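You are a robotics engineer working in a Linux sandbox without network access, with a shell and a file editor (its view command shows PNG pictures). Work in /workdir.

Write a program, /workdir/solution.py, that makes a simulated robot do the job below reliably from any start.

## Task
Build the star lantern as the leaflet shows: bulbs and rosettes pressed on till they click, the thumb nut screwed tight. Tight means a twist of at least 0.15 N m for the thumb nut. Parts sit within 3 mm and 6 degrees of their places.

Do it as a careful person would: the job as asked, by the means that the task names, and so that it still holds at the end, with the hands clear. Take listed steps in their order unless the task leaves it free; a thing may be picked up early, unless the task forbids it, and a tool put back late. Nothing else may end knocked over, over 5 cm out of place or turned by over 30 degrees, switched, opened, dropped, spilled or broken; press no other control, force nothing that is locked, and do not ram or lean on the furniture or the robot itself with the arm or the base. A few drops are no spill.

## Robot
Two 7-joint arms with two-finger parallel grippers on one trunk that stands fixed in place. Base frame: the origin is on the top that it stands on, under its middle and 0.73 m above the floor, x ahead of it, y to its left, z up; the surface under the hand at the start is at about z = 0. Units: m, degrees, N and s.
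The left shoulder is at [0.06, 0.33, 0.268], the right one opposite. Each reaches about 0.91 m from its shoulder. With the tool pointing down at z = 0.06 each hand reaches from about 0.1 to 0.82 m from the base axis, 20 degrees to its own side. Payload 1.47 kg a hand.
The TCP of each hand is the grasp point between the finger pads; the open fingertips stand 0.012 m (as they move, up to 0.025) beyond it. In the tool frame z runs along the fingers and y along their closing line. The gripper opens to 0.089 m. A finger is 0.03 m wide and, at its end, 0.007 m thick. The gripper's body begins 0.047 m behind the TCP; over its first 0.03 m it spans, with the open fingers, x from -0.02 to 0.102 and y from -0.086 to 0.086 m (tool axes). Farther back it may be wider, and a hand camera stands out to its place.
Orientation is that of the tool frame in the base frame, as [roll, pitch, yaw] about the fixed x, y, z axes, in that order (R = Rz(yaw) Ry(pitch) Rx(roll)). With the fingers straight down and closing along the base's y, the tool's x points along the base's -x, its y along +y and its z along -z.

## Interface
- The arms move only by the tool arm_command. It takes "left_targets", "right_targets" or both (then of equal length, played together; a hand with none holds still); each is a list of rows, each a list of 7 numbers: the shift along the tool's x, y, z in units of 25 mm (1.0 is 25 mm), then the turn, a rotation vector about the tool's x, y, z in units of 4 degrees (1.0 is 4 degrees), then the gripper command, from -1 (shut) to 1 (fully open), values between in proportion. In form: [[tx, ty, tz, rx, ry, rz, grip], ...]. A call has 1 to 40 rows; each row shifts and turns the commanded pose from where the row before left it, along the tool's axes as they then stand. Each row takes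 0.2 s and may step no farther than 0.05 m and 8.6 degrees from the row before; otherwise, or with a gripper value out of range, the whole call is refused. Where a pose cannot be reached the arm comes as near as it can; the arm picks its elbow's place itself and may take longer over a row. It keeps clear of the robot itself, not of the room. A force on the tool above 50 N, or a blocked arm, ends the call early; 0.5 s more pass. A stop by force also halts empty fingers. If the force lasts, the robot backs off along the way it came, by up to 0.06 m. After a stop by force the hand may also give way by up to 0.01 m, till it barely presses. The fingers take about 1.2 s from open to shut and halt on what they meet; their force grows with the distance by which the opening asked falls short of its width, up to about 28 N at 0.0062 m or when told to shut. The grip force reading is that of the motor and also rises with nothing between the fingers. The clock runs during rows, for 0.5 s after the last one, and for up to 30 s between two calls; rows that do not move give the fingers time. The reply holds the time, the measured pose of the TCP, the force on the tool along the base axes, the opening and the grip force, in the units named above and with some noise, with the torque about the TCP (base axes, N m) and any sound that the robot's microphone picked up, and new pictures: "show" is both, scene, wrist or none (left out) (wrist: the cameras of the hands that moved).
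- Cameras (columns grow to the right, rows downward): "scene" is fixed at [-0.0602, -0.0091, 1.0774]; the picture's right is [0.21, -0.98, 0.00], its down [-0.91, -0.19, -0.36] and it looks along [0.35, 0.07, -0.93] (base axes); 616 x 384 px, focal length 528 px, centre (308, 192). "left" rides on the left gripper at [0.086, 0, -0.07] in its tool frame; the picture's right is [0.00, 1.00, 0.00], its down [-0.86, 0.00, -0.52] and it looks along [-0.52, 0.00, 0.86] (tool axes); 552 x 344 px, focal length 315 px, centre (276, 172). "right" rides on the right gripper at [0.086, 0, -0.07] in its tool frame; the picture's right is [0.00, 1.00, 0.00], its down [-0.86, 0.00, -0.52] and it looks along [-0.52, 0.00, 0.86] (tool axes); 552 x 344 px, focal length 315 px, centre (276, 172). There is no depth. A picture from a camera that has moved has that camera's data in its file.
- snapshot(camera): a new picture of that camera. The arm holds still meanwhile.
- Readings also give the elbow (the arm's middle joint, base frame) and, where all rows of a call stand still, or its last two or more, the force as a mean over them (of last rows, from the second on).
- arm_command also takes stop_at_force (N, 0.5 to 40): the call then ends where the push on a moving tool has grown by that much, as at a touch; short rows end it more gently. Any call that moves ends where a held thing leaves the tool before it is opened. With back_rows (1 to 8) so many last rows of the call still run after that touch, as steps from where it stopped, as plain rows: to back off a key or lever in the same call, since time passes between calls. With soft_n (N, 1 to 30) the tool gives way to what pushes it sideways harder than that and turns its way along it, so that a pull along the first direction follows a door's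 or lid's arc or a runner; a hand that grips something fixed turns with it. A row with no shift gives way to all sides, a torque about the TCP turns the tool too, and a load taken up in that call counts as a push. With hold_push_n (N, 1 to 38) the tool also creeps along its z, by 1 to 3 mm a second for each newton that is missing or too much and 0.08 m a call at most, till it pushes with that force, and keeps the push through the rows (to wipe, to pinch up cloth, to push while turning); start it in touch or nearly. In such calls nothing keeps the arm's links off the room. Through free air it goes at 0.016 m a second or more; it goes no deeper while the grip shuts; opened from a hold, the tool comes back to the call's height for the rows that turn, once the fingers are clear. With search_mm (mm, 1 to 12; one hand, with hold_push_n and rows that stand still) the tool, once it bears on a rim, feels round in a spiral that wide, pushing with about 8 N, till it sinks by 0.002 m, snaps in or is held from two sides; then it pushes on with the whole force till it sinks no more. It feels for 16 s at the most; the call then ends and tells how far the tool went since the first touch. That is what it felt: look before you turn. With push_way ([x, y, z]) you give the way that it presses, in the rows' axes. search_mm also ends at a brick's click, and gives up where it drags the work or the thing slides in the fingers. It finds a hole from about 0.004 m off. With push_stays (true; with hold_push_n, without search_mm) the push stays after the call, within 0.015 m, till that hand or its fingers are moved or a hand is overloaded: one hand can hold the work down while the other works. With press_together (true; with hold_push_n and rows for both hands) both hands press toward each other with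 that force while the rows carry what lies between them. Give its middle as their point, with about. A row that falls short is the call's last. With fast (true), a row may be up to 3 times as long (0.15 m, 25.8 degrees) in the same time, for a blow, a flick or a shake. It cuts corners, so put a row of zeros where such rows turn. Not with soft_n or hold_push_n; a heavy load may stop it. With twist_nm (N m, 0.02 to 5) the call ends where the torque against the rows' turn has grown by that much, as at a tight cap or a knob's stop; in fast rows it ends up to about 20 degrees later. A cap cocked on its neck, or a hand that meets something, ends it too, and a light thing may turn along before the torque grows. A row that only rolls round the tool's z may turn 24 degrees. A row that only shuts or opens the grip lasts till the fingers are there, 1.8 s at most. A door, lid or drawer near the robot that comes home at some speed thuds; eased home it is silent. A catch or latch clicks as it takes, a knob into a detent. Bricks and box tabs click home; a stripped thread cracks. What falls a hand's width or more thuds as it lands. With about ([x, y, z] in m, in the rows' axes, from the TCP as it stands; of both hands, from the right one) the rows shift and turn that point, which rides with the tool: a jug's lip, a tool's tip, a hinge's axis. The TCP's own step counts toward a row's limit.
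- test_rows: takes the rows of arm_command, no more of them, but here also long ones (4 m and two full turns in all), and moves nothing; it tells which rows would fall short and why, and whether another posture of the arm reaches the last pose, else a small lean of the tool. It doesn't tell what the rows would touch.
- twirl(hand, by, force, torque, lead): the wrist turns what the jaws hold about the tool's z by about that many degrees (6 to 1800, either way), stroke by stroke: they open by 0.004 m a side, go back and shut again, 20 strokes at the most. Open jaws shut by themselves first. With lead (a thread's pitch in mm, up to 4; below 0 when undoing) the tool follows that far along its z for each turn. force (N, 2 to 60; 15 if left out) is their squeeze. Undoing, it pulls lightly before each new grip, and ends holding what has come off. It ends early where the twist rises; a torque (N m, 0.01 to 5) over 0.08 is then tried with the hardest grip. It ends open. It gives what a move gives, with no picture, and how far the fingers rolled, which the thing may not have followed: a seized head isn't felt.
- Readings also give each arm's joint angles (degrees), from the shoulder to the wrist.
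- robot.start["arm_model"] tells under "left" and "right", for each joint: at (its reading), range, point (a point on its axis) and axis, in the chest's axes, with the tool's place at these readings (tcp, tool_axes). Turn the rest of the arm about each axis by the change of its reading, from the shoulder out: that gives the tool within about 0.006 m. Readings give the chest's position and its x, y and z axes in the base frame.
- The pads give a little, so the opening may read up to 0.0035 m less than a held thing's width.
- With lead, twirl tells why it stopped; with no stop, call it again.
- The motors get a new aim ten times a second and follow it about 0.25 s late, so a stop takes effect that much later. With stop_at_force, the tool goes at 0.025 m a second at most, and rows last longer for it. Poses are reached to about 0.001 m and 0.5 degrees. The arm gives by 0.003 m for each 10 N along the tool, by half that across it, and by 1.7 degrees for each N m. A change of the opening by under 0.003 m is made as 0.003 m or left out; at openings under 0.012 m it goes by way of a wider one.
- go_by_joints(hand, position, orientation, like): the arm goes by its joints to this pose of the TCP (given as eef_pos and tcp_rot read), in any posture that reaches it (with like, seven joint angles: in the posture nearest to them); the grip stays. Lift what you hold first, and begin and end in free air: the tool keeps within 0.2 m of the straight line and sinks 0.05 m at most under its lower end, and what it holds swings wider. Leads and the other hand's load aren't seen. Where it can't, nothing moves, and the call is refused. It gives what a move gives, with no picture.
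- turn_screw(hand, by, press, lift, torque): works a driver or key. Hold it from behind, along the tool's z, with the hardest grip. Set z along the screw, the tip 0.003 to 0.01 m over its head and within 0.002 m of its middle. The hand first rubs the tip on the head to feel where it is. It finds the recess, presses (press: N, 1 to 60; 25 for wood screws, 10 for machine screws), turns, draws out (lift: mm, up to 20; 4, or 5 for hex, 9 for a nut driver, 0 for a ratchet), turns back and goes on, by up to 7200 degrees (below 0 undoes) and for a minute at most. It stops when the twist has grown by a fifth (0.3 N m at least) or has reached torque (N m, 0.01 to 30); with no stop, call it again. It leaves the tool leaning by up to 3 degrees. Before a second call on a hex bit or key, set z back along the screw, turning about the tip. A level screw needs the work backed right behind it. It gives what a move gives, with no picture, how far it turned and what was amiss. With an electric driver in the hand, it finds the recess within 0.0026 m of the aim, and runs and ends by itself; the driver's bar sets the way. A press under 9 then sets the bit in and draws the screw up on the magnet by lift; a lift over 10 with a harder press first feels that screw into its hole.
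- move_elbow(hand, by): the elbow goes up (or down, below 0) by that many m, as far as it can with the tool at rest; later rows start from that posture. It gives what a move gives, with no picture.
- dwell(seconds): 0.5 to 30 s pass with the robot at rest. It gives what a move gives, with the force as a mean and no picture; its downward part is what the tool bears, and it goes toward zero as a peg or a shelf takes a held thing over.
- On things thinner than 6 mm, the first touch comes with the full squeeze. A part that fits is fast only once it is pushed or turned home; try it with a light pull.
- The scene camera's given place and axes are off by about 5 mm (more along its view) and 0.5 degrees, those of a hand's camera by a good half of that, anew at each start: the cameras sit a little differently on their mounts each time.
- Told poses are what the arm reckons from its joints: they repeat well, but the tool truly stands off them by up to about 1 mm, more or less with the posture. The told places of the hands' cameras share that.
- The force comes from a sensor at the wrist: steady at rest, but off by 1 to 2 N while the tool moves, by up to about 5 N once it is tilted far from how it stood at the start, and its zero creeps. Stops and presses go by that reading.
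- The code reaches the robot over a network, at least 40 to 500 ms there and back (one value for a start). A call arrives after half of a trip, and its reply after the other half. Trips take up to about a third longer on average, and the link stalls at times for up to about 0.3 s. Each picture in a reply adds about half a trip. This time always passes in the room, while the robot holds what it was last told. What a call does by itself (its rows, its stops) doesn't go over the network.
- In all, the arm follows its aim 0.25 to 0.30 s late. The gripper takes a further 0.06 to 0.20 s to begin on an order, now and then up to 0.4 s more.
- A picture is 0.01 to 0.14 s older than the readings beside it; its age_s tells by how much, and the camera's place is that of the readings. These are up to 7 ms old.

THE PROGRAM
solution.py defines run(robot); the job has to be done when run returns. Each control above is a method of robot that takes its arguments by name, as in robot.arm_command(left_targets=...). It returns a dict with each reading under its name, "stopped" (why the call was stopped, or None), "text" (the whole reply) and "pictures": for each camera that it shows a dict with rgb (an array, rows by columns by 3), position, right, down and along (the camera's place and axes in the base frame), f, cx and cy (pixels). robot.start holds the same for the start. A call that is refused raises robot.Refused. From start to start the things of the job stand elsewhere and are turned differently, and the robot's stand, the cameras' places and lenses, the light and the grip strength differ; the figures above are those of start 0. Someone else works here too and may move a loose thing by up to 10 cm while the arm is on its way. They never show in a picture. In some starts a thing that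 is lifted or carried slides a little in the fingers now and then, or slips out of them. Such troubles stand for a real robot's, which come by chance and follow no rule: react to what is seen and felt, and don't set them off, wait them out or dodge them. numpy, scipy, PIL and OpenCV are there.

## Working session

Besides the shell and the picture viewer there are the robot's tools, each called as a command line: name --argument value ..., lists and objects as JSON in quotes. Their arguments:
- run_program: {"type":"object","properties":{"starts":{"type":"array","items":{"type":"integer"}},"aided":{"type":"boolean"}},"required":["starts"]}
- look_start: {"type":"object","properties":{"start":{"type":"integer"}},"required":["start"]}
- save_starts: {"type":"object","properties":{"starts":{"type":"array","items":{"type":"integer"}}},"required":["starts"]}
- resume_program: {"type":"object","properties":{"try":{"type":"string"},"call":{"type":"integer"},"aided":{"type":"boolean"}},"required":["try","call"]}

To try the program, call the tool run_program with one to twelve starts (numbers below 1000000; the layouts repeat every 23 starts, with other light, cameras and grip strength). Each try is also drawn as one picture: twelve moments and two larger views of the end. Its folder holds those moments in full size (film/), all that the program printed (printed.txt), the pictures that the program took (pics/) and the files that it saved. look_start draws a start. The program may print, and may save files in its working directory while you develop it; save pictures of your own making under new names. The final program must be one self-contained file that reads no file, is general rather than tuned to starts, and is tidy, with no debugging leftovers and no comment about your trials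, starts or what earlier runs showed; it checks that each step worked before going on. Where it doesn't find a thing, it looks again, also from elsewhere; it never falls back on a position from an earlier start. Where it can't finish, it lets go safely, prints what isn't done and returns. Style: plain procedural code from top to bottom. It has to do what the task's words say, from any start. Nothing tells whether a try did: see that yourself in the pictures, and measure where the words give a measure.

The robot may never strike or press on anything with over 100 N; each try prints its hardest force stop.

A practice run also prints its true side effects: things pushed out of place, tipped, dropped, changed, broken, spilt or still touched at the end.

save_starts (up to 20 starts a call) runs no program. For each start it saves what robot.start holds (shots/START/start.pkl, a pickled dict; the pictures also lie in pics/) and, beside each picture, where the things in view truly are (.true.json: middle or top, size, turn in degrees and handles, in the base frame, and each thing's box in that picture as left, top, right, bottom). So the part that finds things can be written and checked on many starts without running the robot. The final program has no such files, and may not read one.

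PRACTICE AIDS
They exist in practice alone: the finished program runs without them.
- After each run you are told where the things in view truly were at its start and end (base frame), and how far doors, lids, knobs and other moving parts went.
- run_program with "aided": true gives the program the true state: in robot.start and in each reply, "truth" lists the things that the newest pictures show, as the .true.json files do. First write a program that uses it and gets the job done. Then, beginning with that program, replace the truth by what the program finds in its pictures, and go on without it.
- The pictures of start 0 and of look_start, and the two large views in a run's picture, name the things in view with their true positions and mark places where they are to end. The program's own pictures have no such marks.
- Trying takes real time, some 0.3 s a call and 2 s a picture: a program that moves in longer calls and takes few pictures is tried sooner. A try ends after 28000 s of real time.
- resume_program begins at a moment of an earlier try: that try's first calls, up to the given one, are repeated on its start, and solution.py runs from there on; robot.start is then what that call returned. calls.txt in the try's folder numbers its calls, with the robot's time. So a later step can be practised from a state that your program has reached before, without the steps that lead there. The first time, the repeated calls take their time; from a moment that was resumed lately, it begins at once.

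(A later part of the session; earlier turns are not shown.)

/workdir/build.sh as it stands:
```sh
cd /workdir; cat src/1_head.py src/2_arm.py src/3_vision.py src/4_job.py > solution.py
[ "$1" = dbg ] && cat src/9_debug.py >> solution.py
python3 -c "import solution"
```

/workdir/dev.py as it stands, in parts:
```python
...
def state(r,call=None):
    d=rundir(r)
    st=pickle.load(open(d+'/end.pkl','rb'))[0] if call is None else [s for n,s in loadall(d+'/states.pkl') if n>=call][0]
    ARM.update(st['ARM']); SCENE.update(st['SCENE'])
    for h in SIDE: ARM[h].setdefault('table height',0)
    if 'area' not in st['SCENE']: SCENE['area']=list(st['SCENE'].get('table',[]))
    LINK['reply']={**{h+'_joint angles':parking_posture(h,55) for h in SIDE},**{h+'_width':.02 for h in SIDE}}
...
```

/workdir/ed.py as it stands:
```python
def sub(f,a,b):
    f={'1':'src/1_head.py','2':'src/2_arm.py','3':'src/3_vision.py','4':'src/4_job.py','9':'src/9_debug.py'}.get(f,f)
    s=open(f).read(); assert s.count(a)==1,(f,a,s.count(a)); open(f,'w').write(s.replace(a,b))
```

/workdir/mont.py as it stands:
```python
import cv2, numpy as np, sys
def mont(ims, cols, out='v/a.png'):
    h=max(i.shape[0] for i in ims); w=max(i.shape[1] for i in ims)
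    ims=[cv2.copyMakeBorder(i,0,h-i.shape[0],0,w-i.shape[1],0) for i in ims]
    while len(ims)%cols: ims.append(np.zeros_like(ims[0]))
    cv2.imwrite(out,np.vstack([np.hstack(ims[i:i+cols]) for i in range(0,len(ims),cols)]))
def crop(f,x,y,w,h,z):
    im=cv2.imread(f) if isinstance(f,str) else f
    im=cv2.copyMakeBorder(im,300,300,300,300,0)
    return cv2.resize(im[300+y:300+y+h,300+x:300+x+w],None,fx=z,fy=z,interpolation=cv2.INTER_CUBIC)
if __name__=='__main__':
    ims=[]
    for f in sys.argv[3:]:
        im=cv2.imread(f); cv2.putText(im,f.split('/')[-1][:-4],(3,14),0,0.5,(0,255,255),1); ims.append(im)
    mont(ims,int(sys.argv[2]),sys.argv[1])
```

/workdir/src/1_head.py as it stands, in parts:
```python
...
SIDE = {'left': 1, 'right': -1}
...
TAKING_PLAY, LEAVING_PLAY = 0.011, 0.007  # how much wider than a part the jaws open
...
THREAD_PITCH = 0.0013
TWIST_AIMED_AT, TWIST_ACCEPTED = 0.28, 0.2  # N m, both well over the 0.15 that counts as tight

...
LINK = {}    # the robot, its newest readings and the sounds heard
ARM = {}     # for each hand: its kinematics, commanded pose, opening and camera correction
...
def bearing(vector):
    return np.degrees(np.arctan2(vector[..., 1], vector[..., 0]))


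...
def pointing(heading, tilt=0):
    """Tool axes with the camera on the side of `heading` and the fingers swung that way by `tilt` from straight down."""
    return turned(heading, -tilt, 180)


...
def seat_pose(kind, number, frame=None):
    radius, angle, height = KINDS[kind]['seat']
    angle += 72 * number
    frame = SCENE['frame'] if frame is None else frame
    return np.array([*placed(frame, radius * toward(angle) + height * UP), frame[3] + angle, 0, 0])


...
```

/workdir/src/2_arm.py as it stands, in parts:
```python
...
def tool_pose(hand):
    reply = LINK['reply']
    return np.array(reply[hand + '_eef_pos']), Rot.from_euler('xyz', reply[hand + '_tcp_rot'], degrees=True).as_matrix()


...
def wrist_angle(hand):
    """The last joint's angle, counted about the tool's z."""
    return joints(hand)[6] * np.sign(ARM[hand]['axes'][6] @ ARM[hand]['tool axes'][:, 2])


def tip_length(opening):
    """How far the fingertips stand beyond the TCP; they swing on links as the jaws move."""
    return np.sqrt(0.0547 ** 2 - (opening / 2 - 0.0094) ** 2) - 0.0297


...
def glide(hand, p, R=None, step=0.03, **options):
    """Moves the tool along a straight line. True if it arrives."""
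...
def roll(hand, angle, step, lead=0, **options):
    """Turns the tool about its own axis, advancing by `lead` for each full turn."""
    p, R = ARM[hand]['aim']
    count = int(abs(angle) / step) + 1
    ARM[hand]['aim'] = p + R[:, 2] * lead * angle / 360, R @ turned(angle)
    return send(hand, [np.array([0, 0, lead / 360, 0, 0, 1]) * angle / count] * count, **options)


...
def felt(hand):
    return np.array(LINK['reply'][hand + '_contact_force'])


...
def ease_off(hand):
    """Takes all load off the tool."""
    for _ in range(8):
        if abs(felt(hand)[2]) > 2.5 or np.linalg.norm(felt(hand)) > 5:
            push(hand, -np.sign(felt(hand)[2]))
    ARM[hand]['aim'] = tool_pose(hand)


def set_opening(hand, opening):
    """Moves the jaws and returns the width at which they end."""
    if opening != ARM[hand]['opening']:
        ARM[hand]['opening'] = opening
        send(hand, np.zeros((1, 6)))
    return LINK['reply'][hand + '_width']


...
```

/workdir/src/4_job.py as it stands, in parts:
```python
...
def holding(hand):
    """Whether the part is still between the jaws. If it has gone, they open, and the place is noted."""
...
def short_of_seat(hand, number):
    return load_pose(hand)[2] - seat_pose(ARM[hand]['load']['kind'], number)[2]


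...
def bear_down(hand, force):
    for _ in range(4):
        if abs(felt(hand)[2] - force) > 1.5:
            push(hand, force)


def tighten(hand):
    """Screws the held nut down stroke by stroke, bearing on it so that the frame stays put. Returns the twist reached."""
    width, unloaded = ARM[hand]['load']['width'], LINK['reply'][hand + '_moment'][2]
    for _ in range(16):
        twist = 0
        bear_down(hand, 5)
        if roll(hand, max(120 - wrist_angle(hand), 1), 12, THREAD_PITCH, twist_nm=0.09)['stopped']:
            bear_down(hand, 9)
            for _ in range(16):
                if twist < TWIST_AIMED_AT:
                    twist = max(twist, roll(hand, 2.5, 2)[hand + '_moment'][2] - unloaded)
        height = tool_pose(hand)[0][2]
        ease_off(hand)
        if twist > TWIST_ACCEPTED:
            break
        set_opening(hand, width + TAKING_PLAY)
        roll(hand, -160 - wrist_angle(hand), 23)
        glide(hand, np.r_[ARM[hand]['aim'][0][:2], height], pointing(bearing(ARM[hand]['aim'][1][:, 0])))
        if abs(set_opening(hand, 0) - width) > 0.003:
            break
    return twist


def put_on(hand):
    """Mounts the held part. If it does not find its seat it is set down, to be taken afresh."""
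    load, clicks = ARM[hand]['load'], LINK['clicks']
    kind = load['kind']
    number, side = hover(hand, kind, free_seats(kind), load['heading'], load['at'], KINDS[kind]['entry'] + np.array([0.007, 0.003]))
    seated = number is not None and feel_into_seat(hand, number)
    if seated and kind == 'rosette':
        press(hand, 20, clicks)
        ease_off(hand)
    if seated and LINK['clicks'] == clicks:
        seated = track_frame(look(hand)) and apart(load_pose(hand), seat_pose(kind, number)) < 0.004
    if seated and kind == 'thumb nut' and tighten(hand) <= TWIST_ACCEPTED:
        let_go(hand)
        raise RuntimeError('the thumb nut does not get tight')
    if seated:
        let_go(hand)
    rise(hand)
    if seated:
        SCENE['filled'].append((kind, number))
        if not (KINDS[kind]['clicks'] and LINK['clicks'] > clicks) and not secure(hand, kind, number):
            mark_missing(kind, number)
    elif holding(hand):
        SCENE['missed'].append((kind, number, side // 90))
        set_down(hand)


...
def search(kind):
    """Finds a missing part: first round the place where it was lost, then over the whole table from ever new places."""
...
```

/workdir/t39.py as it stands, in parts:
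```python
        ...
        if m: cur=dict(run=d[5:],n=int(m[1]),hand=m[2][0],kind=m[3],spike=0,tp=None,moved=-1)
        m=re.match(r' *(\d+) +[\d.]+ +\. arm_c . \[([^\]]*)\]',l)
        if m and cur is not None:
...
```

```bash
cd /workdir && cat > t78.py <<'E'
import re,glob,sys
for d in sorted(sum([glob.glob('runs/%s_*'%a) for a in sys.argv[1:]],[])):
    try: t=open(d+'/log.txt').read()
    except: continue
    m=re.search(r' TIGHTEN (left|right)',t)
    if not m: continue
    L=t[m.start():].split('end tighten')[0].split('\n'); out=m.group(1)[0]+' '; skip=False
    for l in L:
        if 'twist_nm' in l:
            skip=True; out+='|S ' if 'torque grew' in l else '|'
        mm=re.search(r'  M \[([^\]]*)\]',l)
        w=re.search(r' w ([0-9.]+)',l)
        if w: W=float(w.group(1))
        if mm:
            if not skip and W<30: out+='%d '%round(100*float(mm.group(1).split(',')[2]))
            skip=False
    print(d[5:],out)
E
python3 t78.py 027 030 031
```

```text
027_start43 r |||||||||S 9 10 10 13 16 16 18 20 22 25 20 27 29 32 
027_start44 r |||||||||S 10 10 14 17 20 21 24 29 
027_start45 r |||||||||S 11 11 17 24 28 
027_start46 r |||||||||S 11 15 18 20 21 25 28 30 
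027_start47 r |||||||||S 14 16 17 19 22 24 25 30 33 
027_start48 r |||||||||S 11 -2 11 18 17 19 27 
027_start50 r |||||||||S 2 2 2 2 3 2 5 5 4 8 8 2 13 17 17 20 |S 20 21 15 19 18 20 24 25 24 26 28 
027_start51 l |||||||||S 15 11 17 20 22 27 31 
030_start52 l |||||||||S 8 11 -3 14 18 24 21 19 23 27 29 
030_start53 r |||||||||S 11 16 13 19 23 16 26 22 21 31 
030_start54 l ||||||||S 15 19 19 21 24 28 30 31 
030_start56 l ||||||||S 6 9 10 9 12 10 17 21 19 16 20 29 
030_start57 r ||||||||||S 18 16 21 24 27 30 
030_start58 r |||||||||S 10 11 2 12 19 20 20 22 23 28 
030_start60 r |||||||||S 10 16 24 22 24 18 15 19 1 20 27 24 28 
030_start61 l ||||||||S 11 12 15 16 19 18 15 25 28 
030_start63 r |||||||||S 2 4 4 6 2 5 5 7 1 8 10 12 14 17 17 22 
030_start65 r |||||||||S 11 10 14 16 18 18 18 22 23 25 27 27 28 
031_start66 r |||||||||S 8 8 12 17 15 20 13 15 19 20 18 25 20 25 24 29 
031_start67 r |||||||||S 10 12 15 16 17 19 23 25 26 30 
031_start68 r ||||||||S 2 2 2 3 2 2 3 3 3 4 7 10 11 6 7 8 |S 2 3 2 8 9 8 9 21 19 20 23 19 17 20 20 21 
031_start69 r |||||||||S 15 17 20 25 25 26 29 35 
031_start70 r |||||||||S 4 4 3 3 3 4 4 3 4 4 4 3 4 13 16 19 |S 3 3 2 4 3 4 3 4 4 5 8 9 14 15 18 21 |S 3 3 3 4 3 4 15 14 16 18 20 23 25 25 26 23 
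031_start71 r |||||||||S 11 10 10 17 20 11 20 19 19 13 23 27 28 26 29 34 
031_start72 r |||||||||S 12 14 19 19 25 26 24 31 
031_start73 r |||||||||S 9 10 11 14 14 18 21 21 23 27 
031_start74 l |||||||||S 2 1 1 2 1 2 1 2 2 9 4 6 7 8 22 14 
031_start75 l |||||||||S 8 6 11 11 16 13 10 19 19 12 10 24 4 6 28 30 
031_start76 r |||||||||S 7 7 9 12 10 15 11 10 21 25 29 
```

```bash
cd /workdir && awk '/ TIGHTEN (left|right)/{f=1} f' runs/031_start70/log.txt | sed -E 's/ +/ /g; s/\| stops so far.*//; s/head pan, tilt: [^]]*\]//; s/\. arm_c . //' | awk '/torque grew/{g=1} g' | awk '/ M \[/{printf " %s\n", substr($0, index($0,"M [")); p=0; next} {if(p) printf "\n"; printf "%s", $0; p=1}' | cut -c1-260 | awk 'NR<5 || (NR>14 && NR<31) || NR>40'
```

```text
 751 1095.2 [264.3 55.5 70.9] F [-0.3, -2.1, 1.8] ('M', -0.02) w 26.4 {'twist_nm': 0.09} stopped in row 6 (right hand): the torque grew by the amount asked; the commanded pose is now the measured one M [0.2, 0.08, -0.02] [179.9, -0.3, 179.2]
 752 1096.9 [264.3 55.5 70.9] F [-0.7, -0.9, 6.1] w 26.4 
 753 1098.0 [264.3 55.5 70.9] F [0.3, -0.5, 7.7] w 26.4 
 754 1098.8 [264.3 55.6 70.9] F [0.2, -0.2, 7.6] w 26.4  M [-0.05, 0.16, 0.04] [179.9, -0.2, 176.5]
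 765 1110.0 [264.5 56.7 70.8] F [1.3, 3.2, 5.2] w 26.4  M [0.03, -0.05, 0.03] [179.8, -0.2, 149.3]
 766 1111.0 [264.5 56.8 70.8] F [1.3, 3.1, 5.4] w 26.4  M [0.05, -0.03, 0.04] [179.8, -0.2, 147.0]
 767 1112.0 [264.6 56.7 70.6] F [1.0, 2.6, 5.8] w 26.4  M [0.06, -0.08, 0.13] [179.8, -0.2, 144.3]
 768 1113.0 [264.6 56.7 70.6] F [1.3, 2.9, 5.2] w 26.4  M [0.08, -0.05, 0.16] [179.8, -0.2, 141.8]
 769 1114.0 [264.6 56.8 70.6] F [1.5, 2.7, 5.3] w 26.4  M [0.08, -0.06, 0.19] [179.8, -0.2, 139.5]
 770 1115.0 [264.7 56.8 70.6] F [1.5, 1.7, 2.0] w 26.4 
 771 1116.0 [264.1 55.6 70.1] F [-0.3, -1.3, 2.1] w 37.2 
 772 1117.0 [264.1 55.2 70. ] F [0.0, -1.4, 3.1] w 37.2  M [0.05, -0.05, -0.01] [179.6, 0.1, -127.4]
 773 1118.7 [264.1 55.2 70. ] F [-0.1, -1.7, 3.3] w 37.2 
 774 1119.5 [265.7 54.7 70.8] F [2.5, -2.6, 2.9] w 26.4 
 775 1120.9 [265.7 54.7 70.8] F [1.2, -1.6, 4.8] w 26.4 
 776 1121.7 [265.4 54.7 70.8] F [0.5, -0.6, 0.6] ('M', 0.03) w 26.4 {'twist_nm': 0.09} stopped in row 3 (right hand): the torque grew by the amount asked; the commanded pose is now the measured one M [0.08, 0.01, 0.03] [179.8, 0.0, -134.4]
 777 1122.7 [265.4 54.7 70.8] F [-0.2, -0.7, 6.6] w 26.4 
 778 1123.7 [265.4 54.7 70.8] F [0.8, -0.5, 8.5] w 26.4 
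 779 1124.5 [265.4 54.7 70.8] F [0.7, -2.2, 11.4] w 26.4  M [-0.04, 0.14, 0.03] [179.8, 0.0, -136.8]
 780 1125.5 [265.3 54.8 70.8] F [0.5, -2.0, 11.3] w 26.4  M [-0.02, 0.18, 0.03] [179.8, 0.1, -139.3]
 791 1136.8 [265.4 55.4 70.8] F [0.5, 0.7, 7.2] w 26.4  M [-0.06, 0.15, 0.14] [179.8, 0.2, -166.4]
 792 1137.8 [265.4 55.5 70.8] F [-0.2, 0.5, 7.4] w 26.4  M [0.05, -0.08, 0.15] [179.8, 0.1, -168.7]
 793 1138.9 [265.4 55.5 70.8] F [0.1, 1.3, 7.4] w 26.4  M [-0.08, 0.16, 0.18] [179.8, 0.1, -171.5]
 794 1139.9 [265.4 55.6 70.8] F [0.1, 1.2, 7.6] w 26.4  M [-0.09, 0.16, 0.21] [179.8, 0.1, -173.7]
 795 1140.9 [265.4 55.6 70.8] F [-0.9, -0.3, 2.4] w 26.4 
 796 1141.9 [266. 54.4 70.3] F [0.4, -1.6, 1.3] w 37.2 
 797 1142.9 [265.6 54. 70.3] F [0.3, -0.6, -0.3] w 37.2  M [0.1, 0.04, 0.01] [179.5, 0.0, -125.2]
 798 1144.2 [265.3 54.2 70.3] F [0.3, -0.7, -0.4] w 37.2 
 799 1145.0 [265.3 54.3 71. ] F [-0.6, -2.1, 2.9] w 26.4 
 800 1146.4 [265.3 54.3 71. ] F [-1.1, -3.6, 5.9] w 26.4 
 801 1147.2 [265. 55.4 70.8] F [-0.4, -0.8, 0.5] ('M', 0.01) w 26.4 {'twist_nm': 0.09} stopped in row 5 (right hand): the torque grew by the amount asked; the commanded pose is now the measured one M [0.09, 0.03, 0.01] [179.9, -0.2, -173.0]
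 802 1149.3 [265. 55.4 70.8] F [-1.1, -0.7, 6.2] w 26.4 
 803 1150.3 [265. 55.4 70.8] F [-0.6, -1.7, 10.7] w 26.4 
 804 1151.1 [265. 55.4 70.8] F [0.0, -0.6, 7.9] w 26.4 
 805 1151.9 [264.9 55.4 70.8] F [0.4, -0.7, 7.8] w 26.4  M [-0.03, 0.17, 0.03] [179.8, -0.1, -175.2]
 806 1152.9 [264.9 55.5 70.8] F [0.7, -1.0, 7.1] w 26.4  M [-0.01, 0.15, 0.03] [179.8, -0.1, -177.9]
 807 1153.9 [264.9 55.6 70.8] F [0.6, -0.4, 7.3] w 26.4  M [-0.05, 0.15, 0.03] [179.8, -0.1, 179.8]
 808 1155.0 [264.9 55.6 70.7] F [0.1, -0.1, 7.4] w 26.4  M [-0.06, 0.15, 0.04] [179.8, -0.1, 177.0]
 809 1156.0 [264.9 55.7 70.7] F [0.2, -0.2, 7.2] w 26.4  M [-0.06, 0.15, 0.03] [179.8, 0.0, 174.7]
 810 1157.0 [264.9 55.7 70.7] F [0.2, -0.5, 7.3] w 26.4  M [-0.05, 0.09, 0.04] [179.8, 0.0, 172.2]
 811 1158.0 [264.9 55.8 70.7] F [0.0, -0.9, 7.1] w 26.4  M [0.11, -0.09, 0.15] [179.8, 0.0, 169.9]
 812 1159.0 [264.9 55.8 70.7] F [-0.2, -0.5, 6.8] w 26.4  M [0.1, -0.07, 0.14] [179.8, 0.1, 167.4]
 813 1160.0 [264.9 55.9 70.7] F [0.9, 2.8, 5.3] w 26.4  M [0.06, -0.06, 0.16] [179.8, 0.1, 165.1]
 814 1161.0 [264.9 55.9 70.7] F [1.2, 2.9, 4.9] w 26.4  M [0.04, -0.08, 0.18] [179.8, 0.1, 162.7]
 815 1162.1 [264.4 55.7 70.7] F [1.4, 2.6, 5.1] w 26.4  M [0.05, -0.08, 0.2] [179.8, 0.1, 160.2]
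 816 1163.1 [264.5 55.8 70.7] F [1.5, 2.9, 5.1] w 26.4  M [0.03, -0.03, 0.23] [179.8, 0.1, 157.4]
 817 1164.1 [264.5 55.8 70.7] F [1.4, 3.0, 5.1] w 26.4  M [0.03, -0.06, 0.25] [179.8, 0.1, 155.2]
 818 1165.1 [264.5 55.9 70.7] F [1.5, 2.9, 5.3] w 26.4  M [0.02, -0.07, 0.25] [179.8, 0.1, 152.8]
 819 1166.1 [264.5 55.9 70.7] F [1.7, 2.7, 5.2] w 26.4  M [0.05, -0.07, 0.26] [179.8, 0.1, 150.4]
 820 1167.1 [264.6 56. 70.7] F [1.5, 2.7, 5.3] w 26.4  M [0.06, -0.06, 0.23] [179.8, 0.1, 147.7]
 821 1168.2 [264.6 56. 70.7] F [0.6, 1.9, 0.4] w 26.4 
 821 1169.2 end tighten 0.25
 822 1169.2 [264.7 54.9 70.4] F [-0.4, -1.1, 2.8] w 33.6 
 823 1170.4 [264.1 54.7 138.8] F [0.5, -0.7, -0.5] w 33.6 
 823 1172.0 MOUNTED? thumb nut 0
 824 1172.0 [264.1 54.5 138.8] F [0.1, -0.7, -0.7] w 33.6 {'show': 'wrist'} 
 824 1172.8 view 143 right
 824 1172.8 fit frame [143] [266. 55.6 -0.7 232. 0. 0. ] moved [-1.6 -6. 0. -1.5 0. 0. ] share 0.98
 824 1172.8 shows thumb nut 143 True 0.92 2238
 824 1172.8 end put_on None
 824 1172.8 INSPECT thumb nut
 824 1172.8 ranked 144 -> 124 [('r', 0.09, None, None)]
 825 1172.8 [264.1 54.5 138.8] F [0.2, -0.7, -0.6] w 14.4 
 826 1174.2 . go_by r [280.8 0.1 162.1] F [-0.1, -0.3, -0.1] w 14.4 [ 49 -16 1 149 30 38 -78] 
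 828 1176.0 [280.5 0. 161.6] F [-0.3, -0.3, 0.0] w 14.4 {'show': 'wrist'} 
 828 1176.9 view 144 right
 828 1176.9 fit frame [144] [266.1 55.6 -0.2 232.2 0. 0. ] moved [0.1 0. 0.6 0.2 0. 0. ] share 1.00
 828 1176.9 shows thumb nut 144 True 0.96 1494
 828 1176.9 end inspect None
 829 1176.9 . go_by r [ 211.8 -547.3 408.6] F [0.3, -0.8, -0.5] w 14.4 [-55 -38 0 120 0 98 0] 
```

```bash
cd /workdir && cat > t79.py <<'E'
import re,glob,sys,numpy as np
for d in sorted(sum([glob.glob('runs/%s_*'%a) for a in sys.argv[1:]],[])):
    try: t=open(d+'/log.txt').read()
    except: continue
    m=re.search(r' TIGHTEN (left|right)',t)
    if not m: continue
    short=re.findall(r'short (-?[0-9.]+)',t[:m.start()])[-1]
    L=t[m.start():].split('end tighten')[0].split('\n'); Z=[]; yaw=None; tot=0; n=0; first=None
    for l in L:
        p=re.search(r'arm_c . \[([^\]]*)\]',l)
        if p: z=float(p.group(1).split()[2]); W=float(re.search(r' w ([0-9.]+)',l).group(1))
        if 'twist_nm' in l: Z.append(z)
        mm=re.search(r'  M \[([^\]]*)\] \[([^\]]*)\]',l)
        if mm:
            y=float(mm.group(2).split(',')[2])
            if yaw is not None and W<30: tot+=(yaw-y+10)%360-10
            yaw=y; zl=z
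    q=re.findall(r'go_by %s .* \[([-0-9 ]*)\]'%m.group(1)[0],t[:m.start()])[-1].split()[6]
    s=1 if m.group(1)=='right' else -1
    print(d[5:],m.group(1)[0],'short',short,'q7',q,'turn after first %.0f'%tot,'z',' '.join('%.0f'%z for z in Z),'tips over disc at end %.1f'%(zl-24.9-45.5))
E
python3 t79.py 027 030 031; python3 - <<'E'
from dev import *
state('031_start68')
for h in SIDE: print(h,np.sign(ARM[h]['axes'][6] @ ARM[h]['tool axes'][:, 2]), ARM[h]['range'][6])
E
```

```text
027_start43 r short 8.0 q7 115 turn after first 2183 z 84 83 83 81 81 81 80 79 78 tips over disc at end 7.0
027_start44 r short 9.1 q7 89 turn after first 2118 z 84 81 80 80 78 76 75 74 74 tips over disc at end 3.4
027_start45 r short 8.6 q7 -6 turn after first 2040 z 84 84 84 82 81 81 80 76 76 tips over disc at end 4.9
027_start46 r short 9.0 q7 20 turn after first 2080 z 84 83 82 80 77 74 73 72 71 tips over disc at end 0.3
027_start47 r short 7.3 q7 -84 turn after first 1993 z 83 83 83 83 83 83 81 81 80 tips over disc at end 9.4
027_start48 r short 7.4 q7 50 turn after first 2122 z 84 83 83 83 82 82 82 82 83 tips over disc at end 12.7
027_start50 r short 7.7 q7 145 turn after first 2237 z 84 83 82 81 81 79 78 77 77 76 tips over disc at end 3.6
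027_start51 l short 7.8 q7 -54 turn after first 2127 z 84 82 80 77 77 75 74 73 72 tips over disc at end 1.7
030_start52 l short 8.8 q7 -76 turn after first 2182 z 84 83 81 80 80 79 77 77 75 tips over disc at end 3.8
030_start53 r short 8.7 q7 -92 turn after first 1985 z 82 81 81 80 80 80 80 78 78 tips over disc at end 6.9
030_start54 l short 7.3 q7 148 turn after first 1909 z 83 83 82 81 82 81 81 79 tips over disc at end 8.6
030_start56 l short 8.6 q7 143 turn after first 1921 z 84 82 82 80 79 78 76 75 tips over disc at end 3.6
030_start57 r short 9.1 q7 145 turn after first 2180 z 84 84 84 84 83 83 81 79 78 77 tips over disc at end 6.3
030_start58 r short 8.1 q7 32 turn after first 2095 z 84 83 81 80 80 79 78 78 78 tips over disc at end 6.0
030_start60 r short 9.3 q7 101 turn after first 2166 z 84 84 83 82 81 79 78 79 79 tips over disc at end 7.4
030_start61 l short 8.2 q7 146 turn after first 1911 z 82 80 80 80 79 77 76 74 tips over disc at end 3.6
030_start63 r short 8.6 q7 146 turn after first 2204 z 84 83 83 83 82 82 82 82 80 tips over disc at end 8.2
030_start65 r short 8.8 q7 143 turn after first 2189 z 84 83 83 83 80 80 80 79 77 tips over disc at end 5.7
031_start66 r short 9.6 q7 -92 turn after first 1986 z 83 82 82 80 78 77 76 76 76 tips over disc at end 4.3
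031_start67 r short 9.3 q7 -45 turn after first 1997 z 84 83 83 81 80 80 80 80 81 tips over disc at end 9.5
031_start68 r short 8.4 q7 -96 turn after first 1720 z 83 80 80 79 75 75 71 71 71 tips over disc at end 0.2
031_start69 r short 8.5 q7 -85 turn after first 1970 z 84 84 84 83 82 83 83 81 82 tips over disc at end 11.9
031_start70 r short 9.4 q7 115 turn after first 2085 z 84 83 82 79 79 77 74 72 71 71 71 tips over disc at end 0.3
031_start71 r short 9.4 q7 68 turn after first 2145 z 84 84 82 83 83 82 82 81 81 tips over disc at end 9.4
031_start72 r short 9.2 q7 105 turn after first 2162 z 84 84 83 82 82 81 80 80 80 tips over disc at end 8.7
031_start73 r short 7.9 q7 145 turn after first 2175 z 84 82 81 79 79 77 75 75 74 tips over disc at end 3.8
031_start74 l short 9.0 q7 -46 turn after first 2000 z 84 82 80 78 75 74 73 72 71 tips over disc at end 0.6
031_start75 l short 8.0 q7 84 turn after first 2028 z 84 84 83 83 83 82 83 82 82 tips over disc at end 11.9
031_start76 r short 7.9 q7 140 turn after first 2184 z 84 82 83 80 79 79 76 76 74 tips over disc at end 3.6
left -1.0 [-175.  175.]
right 1.0 [-175.  175.]
```

```bash
cd /workdir && cat > e6.py <<'E'
from ed import sub
s=open('src/4_job.py').read()
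old=s[s.index('def tighten(hand):'):s.index('def put_on(hand):')]
sub('4',old,'''def nip_up(hand, unloaded):
    """Turns the snug nut on in small steps. Returns the twist that at least three readings reached."""
    twists = [0, 0, 0]
    bear_down(hand, 9)
    while twists[-3] < TWIST_AIMED_AT and len(twists) < 30 and wrist_angle(hand) < 165:
        twists = sorted(twists + [roll(hand, 2.5, 2)[hand + '_moment'][2] - unloaded])
    return twists[-3]


def tighten(hand):
    """Screws the held nut down stroke by stroke, bearing on it so that the frame stays put. True if it gets tight.

    The fingers can creep down the nut, so a twist counts only while their tips are clear of the disc.
    """
    width, unloaded = ARM[hand]['load']['width'], LINK['reply'][hand + '_moment'][2]
    on_disc, angle = seat_pose('thumb nut', 0)[2] + tip_length(width), 0
    for _ in range(16):
        bear_down(hand, 5)
        before = wrist_angle(hand)
        snug = roll(hand, max(120 - before, 1), 12, THREAD_PITCH, twist_nm=0.09)['stopped']
        twist = nip_up(hand, unloaded) if snug else 0
        angle += wrist_angle(hand) - before
        tips_clear = tool_pose(hand)[0][2] > on_disc + 0.003
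        ease_off(hand)
        if twist > TWIST_ACCEPTED and tips_clear:
            print('The thumb nut is tight: %.2f N m after %.2f turns.' % (twist, angle / 360))
            return True
        set_opening(hand, width + TAKING_PLAY)
        roll(hand, -160 - wrist_angle(hand), 23)
        p, R = ARM[hand]['aim'] = tool_pose(hand)
        glide(hand, np.r_[p[:2], on_disc + 0.009], pointing(bearing(R[:, 0])))
        if abs(set_opening(hand, 0) - width) > 0.003:
            break
    return False


''')
sub('4',"kind == 'thumb nut' and tighten(hand) <= TWIST_ACCEPTED:","kind == 'thumb nut' and not tighten(hand):")
sub('1',"TWIST_AIMED_AT, TWIST_ACCEPTED = 0.28, 0.2 ","TWIST_AIMED_AT, TWIST_ACCEPTED = 0.24, 0.2 ")
E
python3 e6.py && bash build.sh dbg && tail -25 runs/031_start70/calls.txt | cut -c1-250; cat runs/031_start70/printed.txt
```

```text
805 1152.9 s arm_command
806 1153.9 s arm_command
807 1155.0 s arm_command
808 1156.0 s arm_command
809 1157.0 s arm_command
810 1158.0 s arm_command
811 1159.0 s arm_command
812 1160.0 s arm_command
813 1161.0 s arm_command
814 1162.1 s arm_command
815 1163.1 s arm_command
816 1164.1 s arm_command
817 1165.1 s arm_command
818 1166.1 s arm_command
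819 1167.1 s arm_command
820 1168.2 s arm_command
821 1169.2 s arm_command
822 1170.4 s arm_command
823 1172.0 s arm_command
824 1172.8 s arm_command
825 1174.2 s arm_command
826 1176.0 s go_by_joints
827 1176.0 s test_rows
828 1176.9 s arm_command
829 1179.9 s go_by_joints
The lantern is built.
filled 17 cpu 65
```

```bash
cd /workdir && cat lg.sh; bash lg.sh 031_start71 469 497 200; echo; bash lg.sh 031_start71 76 108 220 | grep -v ' \. ' | head -40
```

```text
# log between calls
awk -v a=$2 -v b=$3 '$1+0>=a && $1+0<=b' runs/*$1/log.txt | grep -v loose | sed -E "s/(\| )?stops so far: [0-9]+, the hardest at [0-9]+ N//; s/head pan, tilt: [^]]*\]//; s/ +/ /g; s/\{'show': 'wrist'\}//; s/^ ?([0-9]+) [0-9.]+/\1/; s/\. arm_c //" | uniq | cut -c1-${4:-190}
469 r [374. 38.2 140.4] F [0.1, -0.1, -0.5] w 18.7  
469 view 99 right
469 fit frame [99] [378. -14.3 -0.2 22.1 0. 0. ] moved [-0.1 0.2 -0.1 0. 0. 0. ] share 1.00
469 shows star point 99 True 0.91 6902
469 end put_on None
469 PICK star point [ 323.1 -416.9 -0. 42. 0. 0. ]
469 ranked 4 -> 3 [('r', 1.01, 180, None)]
469 ranked 296 -> 68 [('r', 1.56, 0, 0)]
470 r [373.9 38.2 140.3] F [0.1, 0.1, -0.6] w 22.7 
471 . go_by r [ 323. -416.9 139.9] F [0.2, -0.1, -0.3] w 22.7 [-18 -33 0 162 0 50 -60] 
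473 r [ 323.1 -416.8 139.9] F [0.0, -0.1, -0.1] w 22.7  
473 view 100 right
473 fit star point [100] [ 321.4 -416.6 -0.1 41.2 0. 0. ] moved [ 0.1 0.2 -0.1 -0.8 0. 0. ] share 0.81
473 ranked 1 -> 1 [('r', 0.48, 0, 0)]
474 r [ 321.7 -416.6 79.9] F [-0.1, 0.2, 0.0] w 22.7 
475 r [ 321.6 -416.3 80. ] F [-0.2, 0.1, 0.0] w 22.7  
475 view 101 right
475 fit star point [100, 101] [ 321.2 -416.9 -0.4 41.2 0. 0. ] moved [-0.2 -0.3 -0.2 -0.1 0. 0. ] share 0.87
476 r [ 321.3 -416.6 53.2] F [-0.9, -0.9, 4.4] w 23.0 {'stop_at_force': 4} 
477 r [ 321.4 -416.6 53.1] F [0.2, -0.9, 2.2] w 11.9 
478 r [ 321.4 -416.6 79.6] F [0.4, -0.4, -0.6] w 11.9 
479 r [ 320.7 -416.5 139.7] F [0.1, 0.0, -0.4] w 11.9 
479 picked right [-0.4 -0. 53.5]
479 PUT_ON right
479 ranked 1 -> 1 [('r', 1.14, 0, None)]
480 . go_by r [411.4 -54.1 140.1] F [-0.1, 0.1, 0.0] w 11.9 (array([ 29, 2, 10, 130, -1, 48, 88]), 'LIKE', array([ 38., 2., -0., 130., 0., 48., 88.])) 
482 r [411.3 -54. 140. ] F [0.1, 0.3, -0.6] w 11.9  
482 view 102 right
482 fit frame [102] [377.5 -14.5 -0.2 22. 0. 0. ] moved [-0.5 -0.1 0. -0. 0. 0. ] share 1.00
483 r [411.3 -54.3 92.8] F [0.1, -0.2, 0.0] w 11.9 
484 r [411.5 -54.1 93.3] F [0.2, -0.1, -0.1] w 11.9  
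484 view 103 right
484 fit frame [103] [377.4 -14.4 -0.3 22. 0. 0. ] moved [-0.1 0.1 -0.1 0. 0. 0. ] share 0.98
485 r [411.6 -54. 89. ] F [-0.1, -0.2, -0.2] w 11.9 
485 short 29.8 [0.6 0.4]
486 r [411.3 -54.2 86. ] F [0.2, -0.1, 0.2] w 11.9 {'stop_at_force': 8} stopped in row 4 (right hand): touch
486 short 26.8 [0.2 0.3]
487 r [410. -55.3 82.6] F [0.0, 0.2, 0.0] w 11.9 
488 r [409.4 -55.5 79.6] F [1.1, 1.4, 0.3] w 11.9 
489 r [408.2 -57. 75.9] F [1.7, 2.0, 1.0] w 11.9 
489 short 16.7 [-2.9 -2.3]
490 r [408. -57.1 76.4] F [0.5, 0.4, 0.0] w 11.9 
490 short 17.2 [-3.1 -2.5]
491 r [407.9 -57. 141.1] F [0.0, -0.3, -0.3] w 11.9 
491 SET_DOWN right
491 ranked 4 -> 3 [('r', 1.23, 180, None)]
491 ranked 576 -> 347 [('r', 0.02, 180, 0)]
491 ranked 384 -> 255 [('r', 0.05, None, None)]
492 . go_by r [ 450.4 -218.7 140. ] F [0.3, -0.2, 0.0] w 11.9 [ 17 -5 -1 138 0 47 76] 
494 r [ 450.2 -220.5 65.6] F [0.2, 0.2, -0.3] w 11.9 
495 r [ 450.6 -220. 53.2] F [0.4, 0.0, 0.5] w 11.9 {'stop_at_force': 2} stopped in row 16 (right hand): touch
496 r [ 450.7 -220. 53.3] F [1.0, -0.2, 0.4] w 18.7 
497 r [ 449.5 -220.2 140.4] F [0.4, 0.1, 0.2] w 18.7 
497 end set_down None
497 end put_on None
497 PICK star point [ 450. -220. 0. 299.8 0. 0. ]
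497 ranked 4 -> 3 [('r', 1.21, 180, None)]
497 ranked 296 -> 182 [('r', 0.0, 0, 0)]

76 l [415.6 53.2 318.1] F [0.1, 0.0, -0.1] w 14.4  
76 view 20 left
76 fit frame [20] [377.3 -13.6 0.6 21.8 0. 0. ] moved [1.3 0.4 0.6 0.8 0. 0. ] share 1.00
76 end refind_frame None
76 heading 18.8
76 PICK bulb [332.8 347.3 7. 312. 90. 0. ]
76 ranked 336 -> 117 [('r', 1.61, 0, 0)]
77 r [ 211.8 -547.4 408.9] F [0.2, -0.2, 0.0] w 25.2 
82 r [350.6 327.4 139.9] F [0.1, -0.3, 0.0] w 25.2  
82 view 21 right
82 fit bulb [21] [334.2 346.6 7. 318.7 90. 0. ] moved [-0.2 -1.4 0. 6.7 0. 0. ] share 0.88
82 ranked 1 -> 0 []
82 picked None FAILED
82 heading 18.8
82 PICK bulb [284.2 269.4 7. 228. 90. 0. ]
82 ranked 336 -> 138 [('r', 1.93, 0, 0)]
86 r [266.5 249.4 139.7] F [0.2, -0.1, 0.0] w 25.2  
86 view 22 right
86 fit bulb [22] [283.3 268.2 7. 229.9 90. 0. ] moved [ 0.9 -1.7 0. -10.1 0. 0. ] share 0.88
86 ranked 1 -> 1 [('r', 1.3, 0, 0)]
87 r [269.5 252. 53.9] F [0.0, -0.6, 0.3] w 25.2 
88 r [269.8 252.2 54.2] F [-0.3, -0.1, 0.1] w 25.2  
88 view 23 right
88 fit bulb [22, 23] [283.1 268.3 7.1 230.2 90. 0. ] moved [-0.2 0.1 0.1 0.2 0. 0. ] share 0.87
89 r [270.8 252.9 27.1] F [0.2, -0.3, 1.5] w 25.2 {'stop_at_force': 4} 
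90 r [270.8 252.9 27.2] F [0.2, -0.2, 0.7] w 14.0 
91 r [269.3 251.4 53.8] F [0.0, 0.0, -0.1] w 14.0 
92 r [265.6 247.4 140.2] F [0.1, 0.0, -0.2] w 14.0 
92 picked right [-18.3 -0. 21.4]
92 SET_DOWN right
92 ranked 400 -> 379 [('r', 0.14, 0, None)]
92 ranked 384 -> 180 [('r', 0.12, 210, 0)]
92 ranked 384 -> 95 [('r', 2.66, None, None)]
96 r [309.5 210.5 41.2] F [0.3, -0.3, 0.1] w 14.0 
97 r [308.4 210.2 28.9] F [-0.1, -0.5, 0.5] w 14.0 {'stop_at_force': 2} stopped in row 14 (right hand): touch
98 r [308.5 210.2 28.9] F [0.0, 0.1, 0.2] w 20.9 
99 r [309.5 209.5 139.7] F [-0.1, 0.1, 0.4] w 20.9 
99 end set_down None
99 heading 18.8
99 PICK bulb [300. 215. 0. 149.9 0. 0. ]
```

```bash
cd /workdir && cat > e7.py <<'E'
from ed import sub
sub('4','''    goal = tool_pose(hand)[0][2] - short_of_seat(hand, number) + engaged - 0.001
    glide(hand, np.r_[ARM[hand]['aim'][0][:2], goal], step=0.002, stop_at_force=8)
''','''    goal = np.r_[ARM[hand]['aim'][0][:2], tool_pose(hand)[0][2] - short_of_seat(hand, number) + engaged - 0.001]
    for _ in range(2):  # a passing touch is no reason to stay short
        glide(hand, goal, step=0.002, stop_at_force=8)
        if not holding(hand) or felt(hand)[2] > 2 or short_of_seat(hand, number) <= engaged:
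            break
''')
sub('4',"tool_pose(hand)[0][2] > goal - 0.0005","tool_pose(hand)[0][2] > goal[2] - 0.0005")
E
python3 e7.py && bash build.sh dbg
```

```text
(no output)
```

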